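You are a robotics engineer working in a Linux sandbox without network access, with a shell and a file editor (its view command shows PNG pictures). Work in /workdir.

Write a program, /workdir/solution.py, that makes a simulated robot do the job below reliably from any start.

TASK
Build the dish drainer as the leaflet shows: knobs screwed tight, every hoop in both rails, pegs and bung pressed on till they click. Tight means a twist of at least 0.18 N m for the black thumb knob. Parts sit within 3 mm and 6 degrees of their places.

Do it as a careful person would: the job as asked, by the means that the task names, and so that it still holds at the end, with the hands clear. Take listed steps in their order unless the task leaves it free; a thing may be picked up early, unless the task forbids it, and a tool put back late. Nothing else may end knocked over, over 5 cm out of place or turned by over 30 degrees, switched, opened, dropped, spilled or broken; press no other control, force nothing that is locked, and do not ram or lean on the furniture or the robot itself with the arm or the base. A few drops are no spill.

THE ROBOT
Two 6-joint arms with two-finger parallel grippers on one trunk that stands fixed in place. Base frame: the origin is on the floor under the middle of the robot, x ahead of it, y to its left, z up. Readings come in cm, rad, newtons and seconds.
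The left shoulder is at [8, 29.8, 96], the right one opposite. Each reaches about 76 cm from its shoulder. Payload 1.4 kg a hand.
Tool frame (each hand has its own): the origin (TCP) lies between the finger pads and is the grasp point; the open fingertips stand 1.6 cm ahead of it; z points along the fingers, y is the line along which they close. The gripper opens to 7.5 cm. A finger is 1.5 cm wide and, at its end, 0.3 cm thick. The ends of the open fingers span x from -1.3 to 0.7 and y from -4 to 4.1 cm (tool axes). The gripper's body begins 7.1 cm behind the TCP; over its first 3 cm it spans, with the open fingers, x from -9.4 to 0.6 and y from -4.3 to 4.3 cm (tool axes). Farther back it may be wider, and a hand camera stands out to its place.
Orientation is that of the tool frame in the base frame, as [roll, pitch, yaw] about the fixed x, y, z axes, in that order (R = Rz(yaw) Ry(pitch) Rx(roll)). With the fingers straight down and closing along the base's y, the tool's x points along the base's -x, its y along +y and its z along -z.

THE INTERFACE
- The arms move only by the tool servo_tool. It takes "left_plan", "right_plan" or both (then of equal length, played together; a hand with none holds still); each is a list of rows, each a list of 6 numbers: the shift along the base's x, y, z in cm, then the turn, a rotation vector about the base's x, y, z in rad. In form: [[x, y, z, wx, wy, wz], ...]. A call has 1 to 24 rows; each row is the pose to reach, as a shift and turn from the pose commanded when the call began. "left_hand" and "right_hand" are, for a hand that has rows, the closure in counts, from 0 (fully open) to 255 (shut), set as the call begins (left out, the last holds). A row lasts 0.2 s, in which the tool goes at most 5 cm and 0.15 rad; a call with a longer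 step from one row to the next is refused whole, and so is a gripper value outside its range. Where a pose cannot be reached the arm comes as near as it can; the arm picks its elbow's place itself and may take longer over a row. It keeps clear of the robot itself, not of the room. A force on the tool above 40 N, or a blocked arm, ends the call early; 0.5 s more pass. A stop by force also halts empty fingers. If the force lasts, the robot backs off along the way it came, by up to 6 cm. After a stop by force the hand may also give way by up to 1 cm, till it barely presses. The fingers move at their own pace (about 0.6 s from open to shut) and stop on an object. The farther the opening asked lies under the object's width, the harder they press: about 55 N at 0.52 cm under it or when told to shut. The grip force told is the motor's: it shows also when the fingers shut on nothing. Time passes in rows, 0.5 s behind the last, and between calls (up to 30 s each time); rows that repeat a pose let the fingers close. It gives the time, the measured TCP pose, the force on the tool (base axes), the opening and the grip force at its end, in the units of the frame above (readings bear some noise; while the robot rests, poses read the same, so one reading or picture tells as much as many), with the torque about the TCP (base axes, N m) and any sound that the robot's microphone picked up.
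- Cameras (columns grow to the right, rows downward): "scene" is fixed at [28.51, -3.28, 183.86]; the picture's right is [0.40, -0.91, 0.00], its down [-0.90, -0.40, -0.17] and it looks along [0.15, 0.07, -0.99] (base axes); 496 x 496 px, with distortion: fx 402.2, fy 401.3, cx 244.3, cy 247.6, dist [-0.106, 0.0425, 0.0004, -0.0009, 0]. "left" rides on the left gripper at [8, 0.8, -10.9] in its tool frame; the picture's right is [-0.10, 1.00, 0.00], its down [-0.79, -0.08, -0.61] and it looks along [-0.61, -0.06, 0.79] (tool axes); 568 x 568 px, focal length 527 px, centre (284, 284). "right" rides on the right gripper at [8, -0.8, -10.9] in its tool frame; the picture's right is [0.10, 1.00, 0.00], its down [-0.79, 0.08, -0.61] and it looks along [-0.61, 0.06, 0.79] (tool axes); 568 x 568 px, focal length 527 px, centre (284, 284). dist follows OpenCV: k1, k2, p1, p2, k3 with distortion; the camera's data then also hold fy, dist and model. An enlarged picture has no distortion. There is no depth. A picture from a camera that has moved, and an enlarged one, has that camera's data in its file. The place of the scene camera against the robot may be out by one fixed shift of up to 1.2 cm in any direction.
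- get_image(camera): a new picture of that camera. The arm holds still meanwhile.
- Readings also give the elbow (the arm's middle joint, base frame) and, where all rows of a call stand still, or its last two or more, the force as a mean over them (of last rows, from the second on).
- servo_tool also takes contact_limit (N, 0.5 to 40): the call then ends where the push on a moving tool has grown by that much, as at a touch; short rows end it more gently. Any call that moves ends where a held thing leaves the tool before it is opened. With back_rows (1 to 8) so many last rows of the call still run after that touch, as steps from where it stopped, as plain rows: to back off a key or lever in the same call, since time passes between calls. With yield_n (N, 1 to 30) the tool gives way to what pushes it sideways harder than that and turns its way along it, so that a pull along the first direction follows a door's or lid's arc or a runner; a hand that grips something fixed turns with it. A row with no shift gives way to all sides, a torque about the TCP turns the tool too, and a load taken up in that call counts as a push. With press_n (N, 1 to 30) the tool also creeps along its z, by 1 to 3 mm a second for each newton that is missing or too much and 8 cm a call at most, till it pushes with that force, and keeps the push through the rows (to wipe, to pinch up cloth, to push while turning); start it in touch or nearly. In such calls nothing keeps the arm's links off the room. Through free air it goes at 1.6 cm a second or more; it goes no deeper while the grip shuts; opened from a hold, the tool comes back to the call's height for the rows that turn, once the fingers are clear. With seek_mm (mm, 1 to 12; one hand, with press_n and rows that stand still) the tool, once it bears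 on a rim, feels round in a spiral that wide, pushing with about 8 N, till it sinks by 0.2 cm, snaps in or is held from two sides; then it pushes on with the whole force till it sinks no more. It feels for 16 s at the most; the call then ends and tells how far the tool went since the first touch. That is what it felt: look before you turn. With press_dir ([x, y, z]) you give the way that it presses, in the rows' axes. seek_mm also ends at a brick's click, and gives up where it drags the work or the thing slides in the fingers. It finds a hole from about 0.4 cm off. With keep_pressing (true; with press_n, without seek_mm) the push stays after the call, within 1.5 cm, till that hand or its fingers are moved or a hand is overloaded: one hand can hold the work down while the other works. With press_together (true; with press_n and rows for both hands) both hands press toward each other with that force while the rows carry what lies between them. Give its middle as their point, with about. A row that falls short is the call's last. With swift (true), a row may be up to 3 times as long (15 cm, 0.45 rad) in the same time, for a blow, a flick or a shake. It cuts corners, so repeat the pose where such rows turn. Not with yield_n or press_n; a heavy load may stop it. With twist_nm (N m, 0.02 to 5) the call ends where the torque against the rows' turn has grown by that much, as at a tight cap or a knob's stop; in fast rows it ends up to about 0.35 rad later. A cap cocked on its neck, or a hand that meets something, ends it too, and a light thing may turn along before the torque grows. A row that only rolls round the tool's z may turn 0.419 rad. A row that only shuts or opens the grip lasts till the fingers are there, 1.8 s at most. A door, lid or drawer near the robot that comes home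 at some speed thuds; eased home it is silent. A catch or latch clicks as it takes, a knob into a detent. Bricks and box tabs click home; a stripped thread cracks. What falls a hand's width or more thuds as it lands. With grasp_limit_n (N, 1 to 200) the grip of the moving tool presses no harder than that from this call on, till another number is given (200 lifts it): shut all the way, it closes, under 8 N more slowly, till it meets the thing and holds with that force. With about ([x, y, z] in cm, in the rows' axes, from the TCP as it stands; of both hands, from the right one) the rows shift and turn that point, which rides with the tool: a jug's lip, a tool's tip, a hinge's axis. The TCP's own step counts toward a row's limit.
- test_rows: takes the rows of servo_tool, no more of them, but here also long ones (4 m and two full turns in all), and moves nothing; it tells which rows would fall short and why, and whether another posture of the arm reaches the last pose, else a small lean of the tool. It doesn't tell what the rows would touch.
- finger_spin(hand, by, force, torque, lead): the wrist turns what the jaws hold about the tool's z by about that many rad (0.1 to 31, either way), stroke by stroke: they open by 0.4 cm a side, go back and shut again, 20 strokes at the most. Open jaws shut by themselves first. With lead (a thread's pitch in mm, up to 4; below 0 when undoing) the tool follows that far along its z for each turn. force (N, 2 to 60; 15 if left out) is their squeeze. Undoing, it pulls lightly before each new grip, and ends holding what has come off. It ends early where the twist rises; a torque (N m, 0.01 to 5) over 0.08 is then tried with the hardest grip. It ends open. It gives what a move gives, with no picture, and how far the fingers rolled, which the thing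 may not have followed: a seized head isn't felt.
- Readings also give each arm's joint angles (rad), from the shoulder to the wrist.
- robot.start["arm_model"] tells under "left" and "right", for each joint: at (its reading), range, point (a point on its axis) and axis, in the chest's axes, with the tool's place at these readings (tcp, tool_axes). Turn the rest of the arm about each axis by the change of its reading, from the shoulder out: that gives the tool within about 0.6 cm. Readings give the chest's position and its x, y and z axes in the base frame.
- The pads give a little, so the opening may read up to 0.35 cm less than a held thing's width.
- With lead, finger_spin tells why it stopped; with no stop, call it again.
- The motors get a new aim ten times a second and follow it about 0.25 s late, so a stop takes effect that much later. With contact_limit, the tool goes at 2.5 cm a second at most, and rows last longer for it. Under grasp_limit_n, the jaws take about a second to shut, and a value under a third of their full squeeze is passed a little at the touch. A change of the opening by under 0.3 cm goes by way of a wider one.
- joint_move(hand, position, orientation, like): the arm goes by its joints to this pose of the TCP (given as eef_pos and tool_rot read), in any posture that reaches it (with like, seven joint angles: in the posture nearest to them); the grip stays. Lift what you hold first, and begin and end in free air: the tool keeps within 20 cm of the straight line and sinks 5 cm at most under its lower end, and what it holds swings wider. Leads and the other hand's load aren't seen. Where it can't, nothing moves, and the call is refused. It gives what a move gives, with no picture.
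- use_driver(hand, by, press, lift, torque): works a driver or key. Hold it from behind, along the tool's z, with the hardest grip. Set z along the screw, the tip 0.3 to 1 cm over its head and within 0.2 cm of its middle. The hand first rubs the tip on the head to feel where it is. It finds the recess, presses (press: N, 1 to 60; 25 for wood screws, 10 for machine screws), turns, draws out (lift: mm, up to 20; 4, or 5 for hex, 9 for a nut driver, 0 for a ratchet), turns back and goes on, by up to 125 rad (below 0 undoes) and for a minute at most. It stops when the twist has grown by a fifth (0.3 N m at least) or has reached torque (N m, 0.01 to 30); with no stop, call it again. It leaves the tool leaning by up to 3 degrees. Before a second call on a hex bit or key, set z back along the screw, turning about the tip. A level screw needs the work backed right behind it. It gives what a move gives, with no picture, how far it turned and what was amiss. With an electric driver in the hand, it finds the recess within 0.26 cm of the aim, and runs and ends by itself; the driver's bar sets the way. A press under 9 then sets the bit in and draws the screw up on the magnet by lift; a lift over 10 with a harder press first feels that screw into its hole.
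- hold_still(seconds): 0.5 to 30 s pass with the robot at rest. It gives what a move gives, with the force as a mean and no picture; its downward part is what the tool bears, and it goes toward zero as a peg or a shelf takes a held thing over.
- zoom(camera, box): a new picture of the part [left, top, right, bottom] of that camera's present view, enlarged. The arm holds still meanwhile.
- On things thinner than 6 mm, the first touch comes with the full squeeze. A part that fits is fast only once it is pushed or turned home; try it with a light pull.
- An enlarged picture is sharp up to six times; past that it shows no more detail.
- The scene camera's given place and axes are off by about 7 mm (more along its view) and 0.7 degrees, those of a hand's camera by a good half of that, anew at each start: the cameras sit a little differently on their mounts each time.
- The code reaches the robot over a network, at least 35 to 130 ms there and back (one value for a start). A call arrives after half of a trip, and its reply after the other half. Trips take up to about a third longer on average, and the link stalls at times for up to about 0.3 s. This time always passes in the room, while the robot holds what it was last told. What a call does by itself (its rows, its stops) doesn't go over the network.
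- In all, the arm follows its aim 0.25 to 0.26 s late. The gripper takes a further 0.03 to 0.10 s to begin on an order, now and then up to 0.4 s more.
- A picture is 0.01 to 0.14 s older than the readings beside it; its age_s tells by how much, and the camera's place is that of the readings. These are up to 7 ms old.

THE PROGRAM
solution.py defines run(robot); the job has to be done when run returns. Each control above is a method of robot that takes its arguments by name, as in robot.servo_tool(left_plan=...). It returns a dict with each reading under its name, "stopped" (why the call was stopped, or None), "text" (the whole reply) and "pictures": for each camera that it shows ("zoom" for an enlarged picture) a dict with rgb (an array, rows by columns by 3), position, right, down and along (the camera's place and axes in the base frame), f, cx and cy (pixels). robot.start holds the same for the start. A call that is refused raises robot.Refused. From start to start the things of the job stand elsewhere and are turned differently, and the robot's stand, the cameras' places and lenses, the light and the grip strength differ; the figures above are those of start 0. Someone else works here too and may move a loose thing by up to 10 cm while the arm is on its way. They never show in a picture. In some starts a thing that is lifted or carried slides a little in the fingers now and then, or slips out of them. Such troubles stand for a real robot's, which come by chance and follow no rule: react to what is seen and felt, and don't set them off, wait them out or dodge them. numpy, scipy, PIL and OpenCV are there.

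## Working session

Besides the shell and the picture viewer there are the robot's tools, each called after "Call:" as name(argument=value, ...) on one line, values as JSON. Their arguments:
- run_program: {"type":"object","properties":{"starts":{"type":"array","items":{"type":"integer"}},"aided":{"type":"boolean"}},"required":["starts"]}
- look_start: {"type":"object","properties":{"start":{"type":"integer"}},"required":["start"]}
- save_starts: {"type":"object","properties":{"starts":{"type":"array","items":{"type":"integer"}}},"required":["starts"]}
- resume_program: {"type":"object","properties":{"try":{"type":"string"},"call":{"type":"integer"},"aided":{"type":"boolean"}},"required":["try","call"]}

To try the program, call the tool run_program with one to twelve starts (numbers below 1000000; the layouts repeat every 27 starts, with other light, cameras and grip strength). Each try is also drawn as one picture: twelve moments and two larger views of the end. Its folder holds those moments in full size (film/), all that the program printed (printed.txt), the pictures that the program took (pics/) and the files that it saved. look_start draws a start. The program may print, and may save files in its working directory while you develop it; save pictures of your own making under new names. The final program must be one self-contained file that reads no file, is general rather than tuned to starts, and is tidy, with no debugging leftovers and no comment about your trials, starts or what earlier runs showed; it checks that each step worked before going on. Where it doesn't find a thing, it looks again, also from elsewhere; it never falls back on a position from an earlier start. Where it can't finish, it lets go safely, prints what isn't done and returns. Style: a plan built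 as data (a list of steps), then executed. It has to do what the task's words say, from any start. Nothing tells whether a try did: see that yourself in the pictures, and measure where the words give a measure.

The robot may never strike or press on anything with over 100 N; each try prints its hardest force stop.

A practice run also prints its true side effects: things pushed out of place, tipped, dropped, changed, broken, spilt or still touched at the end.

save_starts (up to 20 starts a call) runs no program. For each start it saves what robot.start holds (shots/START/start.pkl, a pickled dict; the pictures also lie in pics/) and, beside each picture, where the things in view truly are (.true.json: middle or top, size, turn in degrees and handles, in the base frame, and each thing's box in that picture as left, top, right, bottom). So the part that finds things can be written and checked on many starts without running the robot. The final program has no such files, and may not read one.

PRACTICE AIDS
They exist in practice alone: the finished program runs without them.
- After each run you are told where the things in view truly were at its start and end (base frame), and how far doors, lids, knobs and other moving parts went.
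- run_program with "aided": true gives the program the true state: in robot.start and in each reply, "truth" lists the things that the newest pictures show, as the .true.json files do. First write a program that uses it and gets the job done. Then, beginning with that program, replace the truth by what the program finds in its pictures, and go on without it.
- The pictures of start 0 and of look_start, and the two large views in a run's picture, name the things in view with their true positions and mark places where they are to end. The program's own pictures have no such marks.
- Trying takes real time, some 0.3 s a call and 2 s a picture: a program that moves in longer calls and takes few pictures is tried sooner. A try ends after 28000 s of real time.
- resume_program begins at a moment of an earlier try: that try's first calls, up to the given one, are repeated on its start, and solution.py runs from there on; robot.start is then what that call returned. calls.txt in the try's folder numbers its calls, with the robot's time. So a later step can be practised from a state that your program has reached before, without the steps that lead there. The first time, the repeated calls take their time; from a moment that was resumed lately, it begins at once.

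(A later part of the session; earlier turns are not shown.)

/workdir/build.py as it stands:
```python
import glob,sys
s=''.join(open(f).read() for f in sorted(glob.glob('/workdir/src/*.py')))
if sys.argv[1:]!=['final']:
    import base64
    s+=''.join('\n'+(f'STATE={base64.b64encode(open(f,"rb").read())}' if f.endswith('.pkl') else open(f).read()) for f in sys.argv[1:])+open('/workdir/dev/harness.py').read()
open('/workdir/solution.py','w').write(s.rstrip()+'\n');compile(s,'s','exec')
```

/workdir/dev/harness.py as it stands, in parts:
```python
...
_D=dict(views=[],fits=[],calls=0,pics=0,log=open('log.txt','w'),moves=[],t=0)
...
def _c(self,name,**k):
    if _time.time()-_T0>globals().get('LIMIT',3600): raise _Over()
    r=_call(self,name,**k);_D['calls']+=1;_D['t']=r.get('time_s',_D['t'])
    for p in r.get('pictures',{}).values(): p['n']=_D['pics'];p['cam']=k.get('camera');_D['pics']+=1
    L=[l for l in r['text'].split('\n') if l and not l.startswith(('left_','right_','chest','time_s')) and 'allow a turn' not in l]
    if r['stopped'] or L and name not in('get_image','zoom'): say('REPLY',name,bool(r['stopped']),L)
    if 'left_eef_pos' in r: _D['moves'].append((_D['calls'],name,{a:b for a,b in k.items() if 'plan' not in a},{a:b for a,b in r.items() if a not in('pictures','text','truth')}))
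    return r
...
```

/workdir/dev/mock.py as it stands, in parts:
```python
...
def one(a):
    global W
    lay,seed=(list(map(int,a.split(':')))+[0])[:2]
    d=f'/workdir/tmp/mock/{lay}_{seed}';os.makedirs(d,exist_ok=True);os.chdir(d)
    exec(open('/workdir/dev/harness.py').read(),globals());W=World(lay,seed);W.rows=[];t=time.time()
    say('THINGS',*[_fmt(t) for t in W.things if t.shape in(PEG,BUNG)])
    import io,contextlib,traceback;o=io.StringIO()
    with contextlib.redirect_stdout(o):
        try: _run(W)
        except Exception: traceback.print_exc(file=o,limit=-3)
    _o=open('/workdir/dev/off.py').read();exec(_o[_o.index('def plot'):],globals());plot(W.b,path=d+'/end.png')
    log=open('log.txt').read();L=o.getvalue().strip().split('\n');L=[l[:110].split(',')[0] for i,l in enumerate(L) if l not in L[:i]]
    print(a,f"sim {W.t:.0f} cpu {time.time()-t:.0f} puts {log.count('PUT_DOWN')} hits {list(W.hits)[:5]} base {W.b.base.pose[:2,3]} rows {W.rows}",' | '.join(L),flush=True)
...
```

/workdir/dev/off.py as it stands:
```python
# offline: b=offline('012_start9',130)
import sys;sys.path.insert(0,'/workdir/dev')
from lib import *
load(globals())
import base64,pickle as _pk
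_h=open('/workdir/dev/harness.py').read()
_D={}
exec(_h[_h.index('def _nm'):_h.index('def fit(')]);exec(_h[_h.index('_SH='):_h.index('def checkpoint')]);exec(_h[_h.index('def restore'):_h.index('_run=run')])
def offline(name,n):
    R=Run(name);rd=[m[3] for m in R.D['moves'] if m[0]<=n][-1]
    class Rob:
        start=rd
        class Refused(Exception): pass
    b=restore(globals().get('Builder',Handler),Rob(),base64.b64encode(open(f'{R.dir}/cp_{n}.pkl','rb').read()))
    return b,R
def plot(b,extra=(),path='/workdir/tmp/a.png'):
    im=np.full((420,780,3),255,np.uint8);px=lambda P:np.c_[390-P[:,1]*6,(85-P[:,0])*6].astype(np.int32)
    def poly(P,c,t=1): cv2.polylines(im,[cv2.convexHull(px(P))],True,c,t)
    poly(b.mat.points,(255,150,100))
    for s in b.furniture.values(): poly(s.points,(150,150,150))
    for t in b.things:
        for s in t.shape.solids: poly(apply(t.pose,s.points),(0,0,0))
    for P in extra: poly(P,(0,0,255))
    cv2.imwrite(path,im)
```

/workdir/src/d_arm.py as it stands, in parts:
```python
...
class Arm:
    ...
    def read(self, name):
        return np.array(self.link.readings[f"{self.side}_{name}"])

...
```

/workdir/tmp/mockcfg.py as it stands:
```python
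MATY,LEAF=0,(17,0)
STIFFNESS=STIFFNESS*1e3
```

```bash
cd /workdir && pkill -f mock.py; python - <<'E'
s=open('dev/harness.py').read()
s=s.replace("    L=[l for l in r['text']","    if r.get('truth') and r.get('pictures'): _D.setdefault('truth',[]).append((_D['calls'],_D['pics']-1,r['truth']))\n    L=[l for l in r['text']")
open('dev/harness.py','w').write(s)
E
cat src/d_arm.py src/e_bench.py
```

```text
# ---------------------------------------------------------------- arms

OPEN = 7.5
STIFFNESS = np.array([80, 80, 80, 10, 10, 10]) * 100.0  # N cm per rad

# What calibration finds, and how large each error may be expected to be.
OFFSETS, SAG, FOOT, TIP, MOUNT = np.split(np.arange(24), [6, 12, 15, 18])
ERROR_SIZES = np.repeat([3 * DEG, 1 * DEG, 1.5, 0.6, 0.35, 0.5 * DEG], [6, 6, 3, 3, 3, 3])


class Trouble(Exception):
    """Something did not go as planned; the step may be tried again."""


class Link:
    """The robot and its newest readings."""

    def __init__(self, robot):
        self.robot = robot
        self.readings = robot.start
        self.heard = ""

    def call(self, name, **arguments):
        try:
            reply = getattr(self.robot, name)(**arguments)
        except self.robot.Refused as refusal:
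            raise Trouble(f"{name} was refused: {refusal}") from None
        if "left_eef_pos" in reply:
            self.readings = reply
        self.heard += str(reply.get("heard", ""))
        return reply

    def picture(self, camera, box=None):
        if box is None:
            return self.call("get_image", camera=camera)["pictures"][camera]
        return self.call("zoom", camera=camera, box=box)["pictures"]["zoom"]


class Chain:
    """An arm's links. Its angles count from the upright, stretched arm."""

    AXES = (Z, Y, Y, Y, X, Z)

    def __init__(self, model, chest):
        at, limits, points, axes = (np.delete(model[key], 2, axis=0)
                                    for key in ("at", "range", "point", "axis"))
        points = points + chest
        tool = pose(np.add(model["tcp"], chest), np.transpose(model["tool_axes"]))
        wrist = points[5] + axes[5] * ((points[4] - points[5]) @ axes[5])
        self.foot = np.r_[points[0, :2], points[1, 2]]
        self.lengths = norm(np.diff([self.foot, *points[1:4], wrist], axis=0), axis=1)
        self.steps = [self.foot, *(self.lengths[:, None] * [X, Z, Z, Z]), np.zeros(3)]
        self.to_tool = (tool[:3, 3] - wrist) @ tool[:3, :3]
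        q = self.angles(tool)
        signs = np.sign((self.joint_axes(self.frames(q)) * axes).sum(1))
        self.limits = np.sort(q[:, None] + signs[:, None] * (limits - at[:, None]))
        self.limits[2, 0] = 0.3

    def frames(self, q):
        """The frame behind each joint, then the tool's."""
        found = [np.eye(4)]
        for step, axis, value in zip(self.steps, self.AXES, q):
            found.append(found[-1] @ pose(step, rot(axis * value)))
        return np.array(found[1:] + [found[-1] @ pose(self.to_tool)])

    def tool(self, q):
        return self.frames(q)[-1]

    def joint_axes(self, frames):
        return np.einsum("kij,kj->ki", frames[:6, :3, :3], self.AXES)

    def torques(self, q, point, force):
        """What a force at a point of the tool does to each joint."""
        frames = self.frames(q)
        levers = apply(frames[-1], point) - frames[:6, :3, 3]
        return (np.cross(levers, force) * self.joint_axes(frames)).sum(1)

    def angles(self, tool):
        out, upper, fore, last = self.lengths
        x, y, z = tool[:3, 3] - tool[:3, :3] @ self.to_tool - self.foot
        heading = math.atan2(y, x)
        R = rot(-Z * heading) @ tool[:3, :3]
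        slope = math.atan2(R[0, 2], R[2, 2]) % (2 * np.pi)
        r, z = math.hypot(x, y) - out - last * math.sin(slope), z - last * math.cos(slope)
        cosine = (r * r + z * z - upper ** 2 - fore ** 2) / (2 * upper * fore)
        elbow = math.acos(max(-1, min(1, cosine)))
        shoulder = math.atan2(r, z) - math.atan2(fore * math.sin(elbow), upper + fore * math.cos(elbow))
        return np.array([heading, shoulder, elbow, slope - shoulder - elbow,
                         math.atan2(-R[1, 2], math.hypot(R[1, 0], R[1, 1])), math.atan2(R[1, 0], R[1, 1])])

    def room(self, q):
        """How far the nearest joint is from its limit."""
        return min((q - self.limits[:, 0]).min(), (self.limits[:, 1] - q).min())


class Arm:
    """One arm, driven in true poses: its calibration stands between them and the readings."""

    def __init__(self, link, side):
        start = link.robot.start
        self.link, self.side = link, side
        self.chain = Chain(start["arm_model"][side], start["chest position"])
        self.order = self.reading
        self.given_mount = inv(self.reading) @ camera_of(start["pictures"][side])
        self.errors = np.zeros(len(ERROR_SIZES))
        self.sightings = []
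        self.balance = np.ones(3)
        self.held = self.grip = None
        self.hold = np.eye(4)

    def read(self, name):
        return np.array(self.link.readings[f"{self.side}_{name}"])

    @property
    def reading(self):
        return pose(self.read("eef_pos"), Rotation.from_euler("xyz", self.read("tool_rot")).as_matrix())

    @property
    def opening(self):
        return max(float(self.read("gripper_width")), 0.0)

    @property
    def gripping(self):
        return self.held is not None and abs(self.opening - self.grip.width + 0.1) < 0.3

    @property
    def tool(self):
        return self.corrected(self.reading, self.errors)

    @property
    def aim(self):
        return self.corrected(self.order, self.errors)

    def joint_errors(self, q, errors):
        return errors[OFFSETS] + errors[SAG] * self.chain.torques(q, (-4, 0, -12), -Z / 30)

    def corrected(self, reading, errors):
        q = self.chain.angles(reading)
        return pose(errors[FOOT]) @ self.chain.tool(q + self.joint_errors(q, errors)) @ pose(errors[TIP])

    def uncorrected(self, tool):
        true = q = self.angles(tool)
        for _ in range(2):
            q = true - self.joint_errors(q, self.errors)
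        return self.chain.tool(q)

    def angles(self, tool):
        return self.chain.angles(pose(-self.errors[FOOT]) @ tool @ pose(-self.errors[TIP]))

    def placed(self, q):
        return pose(self.errors[FOOT]) @ self.chain.tool(q) @ pose(self.errors[TIP])

    def frames(self, tool):
        return pose(self.errors[FOOT]) @ self.chain.frames(self.angles(tool))

    def room(self, tool):
        q = self.angles(tool)
        return min(self.chain.room(q), self.chain.room(q - self.errors[OFFSETS]))

    @property
    def mount(self):
        return changed(self.given_mount, self.errors[MOUNT])

    def view(self, picture):
        tool = self.tool
        return View(picture, tool @ self.mount, hand_shape(round(self.opening, 1)).bodies(tool, 0.12), self.balance)

    def foresight(self, tool):
        """What the camera would take in from a pose, with the hand open."""
        blank = self.link.robot.start["pictures"][self.side]
        return View(blank, tool @ self.mount, hand_shape(OPEN).bodies(tool, 0.6))

    def look(self):
        return self.view(self.link.picture(self.side))

    def note(self, reading, camera, information, slack):
        """Keeps where the camera was found: in the room or, with no reading, on the hand."""
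        doubt = inv(information + 1e-2 * np.eye(6))
        doubt += np.diag(np.repeat([slack, 2 * slack * DEG], 3) ** 2)
        self.sightings.append((reading, camera, inv(np.linalg.cholesky(doubt))))

    def calibrate(self):
        """Fits the errors to all sightings; returns how far off each of them is left."""
        def misses(scaled):
            errors = scaled * ERROR_SIZES
            mount = changed(self.given_mount, errors[MOUNT])
            return np.concatenate([scaled] + [
                weight @ change(camera, mount if reading is None else self.corrected(reading, errors) @ mount)
                for reading, camera, weight in self.sightings])

        result = least_squares(misses, self.errors / ERROR_SIZES + 1e-2, loss="soft_l1", f_scale=2,
                               max_nfev=25, ftol=1e-4)
        self.errors = result.x * ERROR_SIZES
        return norm(result.fun[len(ERROR_SIZES):].reshape(-1, 6), axis=1)

    def play(self, poses, rest=0, **options):
        """Moves through true poses, one row each where the speed limits allow it."""
        orders, haste = [self.order], 3 if options.get("swift") else 1
        for tool in poses:
            orders += between(orders[-1], self.uncorrected(tool), 4.8 * haste, 0.145 * haste)
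        orders = orders[1:] + orders[-1:] * rest
        for first in range(0, len(orders), 24):
            batch = orders[first:first + 24]
            options[f"{self.side}_plan"] = [change(self.order, T).tolist() for T in batch]
            reply = self.link.call("servo_tool", **options)
            self.order = batch[-1]
            if reply["stopped"] or "short" in reply["text"]:
                self.order = self.reading
                if reply["stopped"] and options.keys() & {"twist_nm", "press_n", "contact_limit"}:
                    return True
                raise Trouble(f"the {self.side} arm was stopped: {reply['stopped'] or 'out of reach'}")
        return False

    def line(self, tool, pace=1.5, rest=0):
        self.play(between(self.aim, tool, pace, 0.1), rest)

    def pushing(self, tool, force):
        """The order under which the soft arm, held at a pose, pushes with a force."""
        q = self.angles(tool)
        return self.placed(q + self.chain.torques(q, (0, 0, 0), force) / STIFFNESS)

    def press(self, force, rest=5, **options):
        """Bears straight down with a force."""
        down = unit(change(self.order, self.uncorrected(raised(self.aim, -1)))[:3])
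        self.play([], rest, press_n=force, press_dir=down.tolist(), **options)
        self.order = self.reading

    def set_opening(self, opening):
        counts = int(np.clip(round(255 * (1 - opening / OPEN)), 0, 255))
        self.play([], rest=2, **{f"{self.side}_hand": counts})


# ---------------------------------------------------------------- the bench

MAT_THICKNESS = 0.7
TALLEST = 11.5
STOCK = {STAND: 1, RAIL: 2, DIVIDER: 1, PEG: 3, BUNG: 1, CUP: 1, KNOB: 4, HOOP: 6}


class Match(namedtuple("Match", "likeness pose view count", defaults=(1000,))):
    """Matches in one view are ranked by how many edges speak for them."""

    @property
    def evidence(self):
        return (self.likeness - 0.35) * self.count

    def __gt__(self, other):
        return self.evidence > other.evidence


class Thing:
    def __init__(self, shape, T):
        self.shape, self.pose = shape, T
        self.mounted = False
        self.leaning = False

    @property
    def middle(self):
        return apply(self.pose, self.shape.middle)


@lru_cache(maxsize=64)
def whole_hand(opening):
    return Shape(hand_shape(opening).solids + [WRIST, CAMERA])


class Bench:
    """What is known of the table, and how the arms get about over it."""

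    def __init__(self, robot):
        self.link = Link(robot)
        self.arms = [Arm(self.link, side) for side in ("left", "right")]
        self.things = []
        self.furniture = {"platform": block((-30, 17), (-44, 44), (0, 90)),
                          "trunk": block((-30, 11), (-37, 37), (0, 101))}
        self.lots = np.random.default_rng(0)
        self.mat = self.table = self.area = None
        self.base = None
        self.scene_error = np.eye(4)
        self.scene_balance = np.ones(3)
        self.whole_scene = None

    def gap(self, shape, T, ignore=(), enough=3.0):
        """The least room between a shape and what is on and round the table."""
        skin = apply(T, shape.skin)
        low, high = skin.min(0) - enough, skin.max(0) + enough
        least = min([enough] + [solid.distance(skin).min() for solid in self.furniture.values()
                                if not solid.beyond(low, high)])
        back = inv(T)
        for thing in self.things:
            if least <= 0 or thing in ignore:
                continue
            at = thing.pose[:3, 3]
            if norm(at - np.clip(at, low, high)) > thing.shape.radius:
                continue
            points = apply(back @ thing.pose, thing.shape.skin).T.copy()
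            for solid in shape.solids:
                near = (abs(points - solid.middle[:, None]) < solid.half[:, None] + least).all(0)
                if near.any():
                    least = min(least, solid.distance(points.T[near]).min())
        return least

    def floor_gap(self, shape, T):
        if self.mat is None:
            return np.inf
        skin = apply(T, shape.skin)
        return (skin - self.on_ground(skin))[:, 2].min()

    def arm_gap(self, arm, tool):
        moving = [(whole_hand(round(arm.opening, 1)), tool), (WRIST_MOTORS, arm.frames(tool)[3])]
        if arm.held:
            moving.append((arm.held.shape, tool @ arm.hold))
        return min(min(self.gap(*each, [arm.held]), self.floor_gap(*each)) for each in moving)

    def travel(self, arm, goal, rest=3):
        """Goes to a pose by the lowest way that is clear."""
        def lifted(tool, height):
            q = arm.angles(raised(tool, max(height - tool[2, 3], 0)))
            limits = arm.chain.limits + [0.06, -0.06]
            return np.clip(np.clip(q, *limits.T), *(limits.T + arm.errors[OFFSETS]))

        def path(corners):
            poses = []
            for a, b in zip(corners, corners[1:]):
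                count = int((abs(b - a) / [0.07, 0.08, 0.1, 0.1, 0.1, 0.12]).max()) + 1
                poses += [arm.placed(q) for q in np.linspace(a, b, count + 1)[1:]]
            return poses

        start = arm.aim
        wanted = min(2.5, self.arm_gap(arm, start), self.arm_gap(arm, goal)) - 0.3
        ways = []
        for rise in (0, 3, 6, 10, 14, 20, 28):
            height = min(start[2, 3], goal[2, 3]) + rise
            poses = path([arm.angles(start), lifted(start, height), lifted(goal, height), arm.angles(goal)])
            ways.append((min(self.arm_gap(arm, tool) for tool in poses), poses))
            if ways[-1][0] >= wanted:
                break
        least, poses = max(ways, key=lambda way: way[0])
        if least < min(wanted, 0.5):
            raise Trouble(f"the {arm.side} arm has no clear way")
        arm.play(poses, rest)

    def park(self, arm):
        home = pose(arm.chain.foot + arm.errors[FOOT] + [16, 0, 8], downward(0, 20))
        if norm(change(arm.aim, home)) > 0.5:
            self.travel(arm, home, rest=0)

    def scene_view(self, points=None):
        """An enlarged picture from the fixed camera, of some points or of all it sees."""
        size = len(self.link.robot.start["pictures"]["scene"]["rgb"])
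        box = [0, 0, size, size] if points is None else self.whole_scene.box_round(points)
        picture = self.link.picture("scene", box)
        bodies = []
        for arm in self.arms:
            bodies += whole_hand(round(arm.opening, 1)).bodies(arm.tool, 2.0)
            bodies += [(LINK, T, 1.0) for T in arm.frames(arm.tool)[1:3]]
        return View(picture, self.scene_error @ camera_of(picture), bodies, self.scene_balance)

    def find_base(self):
        view = self.whole_scene = self.scene_view()
        places = np.array(list(itertools.product(range(30, 80), range(-35, 35), (70, 75, 80))), float)
        stances = [turn(Z * yaw * DEG) for yaw in range(0, 360, 5)]
        fits = [fit(BASE, T, [view], (1, 1, 3, 0.7, 0.7, 3)) for T in search(BASE, view, stances, places, 0.7)]
        rough = max(fits, key=lambda found: found.support).pose
        view = self.scene_view(apply(rough, circle(HALF_LENGTH + 4, 0)))
        fits = [fit(BASE, rough @ turn(Z * yaw), [view], (0.6, 0.6, 1.5, 0.5, 0.5, 1)) for yaw in (0, np.pi)]
        found = max(fits, key=lambda found: found.support)
        if found.support < 0.35:
            raise Trouble("the base is not to be seen")
        self.scene_balance = self.scene_balance * view.whitening(apply(found.pose, WHITE_FLOOR))
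        level = turn(swing(found.pose[:3, 2], Z), found.pose[:3, 3])
        self.scene_error = level @ self.scene_error
        self.base = Thing(BASE, level @ found.pose)
        self.things = [self.base]
        self.whole_scene = self.scene_view()
        x, _, z = self.base.pose[:3, 3]
        self.furniture["unseen"] = block((18, 150), (-150, 150), (0, z + TALLEST))
        self.furniture["leaflet"] = block((x + 14, 150), (-150, 150), (0, z + 35))

    def viewpoints(self, arm, targets, distance, count, lean=1.0):
        """Clear poses, drawn by lot, from which the hand camera faces one of the targets."""
        found = []
        for _ in range(40 * count):
            axes = downward(*self.lots.uniform((-110, -30, -30), (110, 40, 30)) * lean)
            target = targets[self.lots.integers(len(targets))]
            tool = pose(target - axes @ apply(arm.mount, distance * unit(Z - 0.15 * Y)), axes)
            if arm.room(tool) > 0.15 and self.arm_gap(arm, tool) > 2.5:
                found.append(tool)
            if len(found) == count:
                break
        return found

    def calibrate(self, arm):
        """Finds the errors of an arm's readings by looking at the base from many sides."""
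        base, used = self.base.pose, [np.zeros(6)]
        arm.sightings = []
        for k in range(20):
            first = len(used) == 1
            targets = apply(base, [(0, 0, 0)] if first else [(0, y, 0) for y in (-13, -8, 0, 8, 13)])
            options = self.viewpoints(arm, targets, 42 if first else (34, 38, 31)[k % 3], 25, 0.4 if first else 1)
            if not options:
                continue
            tool = max(options, key=lambda T: norm((arm.angles(T) - used) * [2, 1, 1, 1, 2, 1], axis=1).min())
            arm.set_opening((OPEN, 2.5, 5.0, 1.0)[k % 4])
            self.travel(arm, tool)
            picture = self.link.picture(arm.side)
            in_hand = View(picture, arm.mount)
            found = fit(hand_shape(round(arm.opening, 2)), np.eye(4), [in_hand],
                        np.full(6, 0.3 if first else 0.08), frame=pose(in_hand.eye))
            if found.support > 0.5:
                arm.note(None, inv(found.pose) @ in_hand.camera, found.information, 0.05)
                arm.calibrate()
            view = arm.view(picture)
            doubt = np.array([1, 1, 1, 2, 2, 2]) * max(1.2 - 0.2 * len(used), 0.3)
            guesses = [base]
            if len(used) < 4:
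                places = base[:3, 3] + list(itertools.product(range(-10, 11), range(-10, 11), (-4, -2, 0, 2, 4)))
                stances = [pose(rotation=rot(Z * yaw * DEG) @ base[:3, :3]) for yaw in range(-9, 10, 3)]
                guesses += search(BASE, view, stances, places, 0.7)
            fits = [fit(BASE, T, [view], doubt, frame=pose(view.eye)) for T in guesses]
            fits = [fit(BASE, found.pose, [view], doubt / 2, frame=pose(view.eye)) for found in fits]
            found = max(fits, key=lambda found: (found.support - 0.2) * found.count)
            if found.support > 0.45:
                arm.note(arm.reading, base @ inv(found.pose) @ view.camera, found.information, 0.06)
                used.append(arm.angles(tool))
                if first:
                    arm.balance = arm.balance * view.whitening(apply(found.pose, WHITE_FLOOR))
                if (arm.calibrate() < 6)[[s[0] is not None for s in arm.sightings]].sum() >= 12:
                    break
        else:
            raise Trouble(f"the {arm.side} arm could not be calibrated")
        arm.set_opening(OPEN)

    def shift_base(self, T):
        """Takes a new pose for the base and for all that is mounted on it."""
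        motion = T @ inv(self.base.pose)
        for thing in self.things:
            if thing.mounted or thing is self.base:
                thing.pose = motion @ thing.pose

    def level_base(self):
        T = self.base.pose
        self.shift_base(pose([*T[:2, 3], self.table + MAT_THICKNESS], rot(Z * math.atan2(T[1, 0], T[0, 0]))))

    def assembly(self):
        """The base with its rails, and the bodies that may hide them."""
        members = [self.base] + [rail for rail in self.all_of(RAIL) if rail.mounted]
        shape = Assembly([(thing.shape, inv(self.base.pose) @ thing.pose) for thing in members])
        return shape, self.bodies(*members)

    def refind_base(self, view):
        """Looks for the base anywhere near its last place; tells whether it was there."""
        self.level_base()
        shape, bodies = self.assembly()
        T = self.base.pose
        stances = [pose(rotation=rot(Z * yaw * DEG) @ T[:3, :3]) for yaw in range(-24, 25, 2)]
        fits = [fit(shape, guess, [view], (0.5, 0.5, 0.15, 0.2, 0.2, 1.5), bodies)
                for guess in search(shape, view, stances, grid(T[:3, 3], 12, 12, 0.6), 0.5)]
        found = max(fits, key=lambda found: (found.support - 0.2) * found.count)
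        if found.support > 0.45:
            self.shift_base(found.pose)
            self.level_base()
        return found.support > 0.45

    def find_fixture(self, shape, places, rotation=np.eye(3)):
        view = self.whole_scene
        stances = [pose(rotation=rot(Z * yaw * DEG) @ rotation) for yaw in range(-30, 31, 2)]
        fits = [fit(shape, T, [view], (1, 1, 1e-3, 1e-3, 1e-3, 2)) for T in search(shape, view, stances, places, 0.8)]
        return max(fits, key=lambda found: found.support)

    def find_mat(self):
        """Takes the table, and the walls round it, from where the mat lies."""
        base = self.base.pose
        found = self.find_fixture(MAT, grid(base[:3, 3], 20, 25, 1.0), base[:3, :3])
        if found.support < 0.4:
            raise Trouble("the mat is not to be seen")
        self.table = base[2, 3] - MAT_THICKNESS
        self.mat = Solid(apply(found.pose, MAT.solids[0].points))
        (near, right, _), (far, left, _) = self.mat.points.min(0), self.mat.points.max(0)
        self.furniture["wall"] = block((-50, 150), (right - 99, right - 18), (0, 200))
        self.area = np.array([(near - 4, right - 19), (far + 18, left + 19)])

    def find_leaflet(self):
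        behind = np.r_[self.mat.points[:, 0].max() + 9, self.mat.middle[1], self.table]
        found = self.find_fixture(LEAFLET, grid(behind, 10, 40, 1.0))
        if found.support > 0.4:
            self.furniture["leaflet"] = Solid(apply(found.pose, LEAFLET.solids[0].points))

    def inside_mat(self, points):
        return -self.mat.distance(np.c_[points[:, :2], np.full(len(points), self.table - 20)])

    def on_ground(self, points):
        """The points brought down onto the table, the mat or the base."""
        z = self.table + MAT_THICKNESS * (self.inside_mat(points) > 0)
        in_base = (abs(apply(inv(self.base.pose), points)[:, :2]) < (HALF_WIDTH, HALF_LENGTH)).all(1)
        return np.c_[points[:, :2], np.where(in_base, self.base.pose[2, 3] + FLOOR, z)]

    def bodies(self, *but):
        return [(self.furniture["leaflet"], np.eye(4), 0.5)] + [
            body for thing in self.things if thing not in but
            for body in thing.shape.bodies(thing.pose, -0.15 if thing is self.base else 0.15)]

    def in_sight(self, view, points, bodies):
        return view.shows(points) & ~hidden(view.eye, points, view.hidden_by + bodies)

    def match(self, part, guess, view, bodies, slack, lean=0.02):
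        """Fits a part to a view; the likeness, from 0 to 1, counts outline and colour.

        Shifting or turning may move the part's sides by slack, and tilting by lean.
        """
        if self.in_sight(view, apply(guess, part.inner), bodies).mean() < 0.2:
            return Match(0.0, guess, view)
        turns = np.array([lean, lean, slack]) / np.sqrt(guess[:3, :3] ** 2 @ part.leverage ** 2) / DEG
        found = fit(part, guess, [view], (slack, slack, min(slack, 0.3), *turns), bodies,
                    pose(apply(guess, part.middle)))
        inner = apply(found.pose, part.inner)
        seen = self.in_sight(view, inner, bodies)
        coloured = view.has_colour(part.colour, inner)[seen].sum() / max(seen.sum(), 1)
        likeness = found.support * min(coloured / 0.85, 1) * min(seen.mean() / 0.45, 0.8 + 0.2 * seen.mean())
        usual = guess[2, :3] @ part.rests[0][2, :3] > 0.8
        return Match(likeness * (1.0 if usual else 0.95), found.pose, view, found.count)

    def spot(self, part, view, places, bodies, keep=4, lean=0.02):
        """The best matches for a part at rest on one of the places."""
        places = self.on_ground(places)
        places = places[((places[:, :2] > self.area[0]) & (places[:, :2] < self.area[1])).all(1)]
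        middles = [places + apply(rest, part.middle) for rest in part.rests]
        places = places[np.any([view.has_colour(part.colour, middle) for middle in middles], axis=0)]
        places = places[self.in_sight(view, places + apply(part.rests[0], part.middle), bodies)]
        if not len(places):
            return []
        slack = 0.3 + part.radius / 80
        guesses = [guess for k, rest in enumerate(part.rests)
                   for guess in search(part, view, part.stances(rest, 2 * slack), places, slack, 2 if k else keep)]
        return [self.match(part, guess, view, bodies, slack, lean) for guess in guesses]

    def all_of(self, part):
        return [thing for thing in self.things if thing.shape is part]

    def missing(self):
        return [part for part, count in STOCK.items() if len(self.all_of(part)) < count]

    def vacant(self, part, T, but=None):
        """Whether a part could be there without passing through a known thing."""
        inner = apply(T, part.inner)
        inside = [solid.distance(apply(inv(at), inner)) < 0 for solid, at, _ in self.bodies(but)]
        within = [solid.distance(apply(inv(T) @ thing.pose, thing.shape.skin)).min()
                  for thing in self.things if thing is not but for solid in part.solids]
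        return np.any(inside, axis=0).mean() < 0.15 and min(within) > -0.9

    def take_stock(self, views, leads, bar):
        """Adds the missing things that the newest view and one from elsewhere agree on."""
        places = grid(np.r_[self.area.mean(0), self.table], *np.ptp(self.area, axis=0) / 2, 0.5)

        def agreement(matches):
            best = max(matches)
            others = [m.likeness for m in matches if norm(m.view.eye - best.view.eye) > 8]
            return min(best.likeness, max(others, default=0) + 0.1)

        for part in STOCK:
            if part not in self.missing() or not (part is STAND or self.all_of(STAND) or part.radius < 11):
                continue
            bodies = self.bodies()
            for matches in leads[part]:
                matches.append(self.match(part, max(matches).pose, views[-1], bodies, 0.4, 0.2))
            for new in self.spot(part, views[-1], places, bodies, 3 + 2 * STOCK[part], 0.2):
                if new.likeness > 0.4 and self.vacant(part, new.pose):
                    leads[part].append([new] + [self.match(part, new.pose, view, bodies, 0.4, 0.2) for view in views[:-1]])
            for matches in sorted(leads[part], key=agreement, reverse=True):
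                T = max(matches, key=lambda m: m.likeness - norm(m.view.eye - m.pose[:3, 3]) / 300).pose
                if agreement(matches) > bar and part in self.missing() and self.vacant(part, T):
                    self.things.append(Thing(part, T))
                    if part is STAND:
                        self.things += [Thing(HOOP, T @ slot) for slot in STAND_SLOTS]

    def sweep(self, near):
        """Views of the table, first from the fixed camera, then by hand wherever least was seen."""
        cells = grid(np.r_[self.area.mean(0), self.table + 2], *np.ptp(self.area, axis=0) / 2, 3.0)
        cells = cells[self.furniture["leaflet"].distance(cells) > 0]
        if near is None:
            away = np.maximum(-self.inside_mat(cells), 0)
            tiles = grid(np.r_[self.mat.middle[:2] + [4, 0], self.table], 14, 42, 28)
        else:
            away = np.maximum(norm(cells[:, :2] - near[:2], axis=1) - 8, 0)
            tiles = [np.r_[near[:2], self.table]]
        weights = 1 / (1 + (away / 6) ** 2)
        for middle in tiles:
            yield self.scene_view(middle + circle(24, 3))
        while True:
            options = []
            for arm in self.arms:
                targets = self.lots.choice(cells, 40, p=weights / weights.sum())
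                for tool in self.viewpoints(arm, targets, self.lots.uniform(32, 44), 12):
                    blank = arm.foresight(tool)
                    shown = blank.shows(cells, 30) & self.in_sight(blank, cells, self.bodies())
                    options.append((shown * np.minimum(48 / norm(cells - blank.eye, axis=1), 1) ** 3, arm, tool))
            shown, arm, tool = max(options, key=lambda option: option[0] @ weights)
            weights = weights * (1 - 0.8 * shown)
            self.call_on(arm)
            self.travel(arm, tool)
            yield arm.look()

    def survey(self, near=None):
        """Looks round, from above all things, until nothing is missing."""
        self.call_on(None)
        self.furniture["unseen"] = block((18, 150), (-150, 150), (0, self.table + TALLEST))
        views, leads = [], {part: [] for part in STOCK}
        try:
            for view in itertools.islice(self.sweep(near), 30):
                views.append(view)
                self.take_stock(views, leads, max(0.74 - 0.012 * len(views), 0.45))
                view.cues.clear()
                if not self.missing():
                    return
        finally:
            del self.furniture["unseen"]
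        raise Trouble(f"a {self.missing()[0].name} is not to be found")

    def call_on(self, arm):
        """Gets every other arm out of the way."""
        self.furniture.pop("idle hand", None)
        for other in self.arms:
            if other is not arm:
                self.park(other)
            if arm not in (other, None):
                self.furniture["idle hand"] = Solid(apply(other.tool, whole_hand(OPEN).skin[::7]))
```

```bash
cd /workdir && python build.py && ls runs | tail -3 && df -h . | tail -1
```

```text
021_start9
022_start9
023_start9
/dev/vda        252G  2.0G   80G   3% /
```

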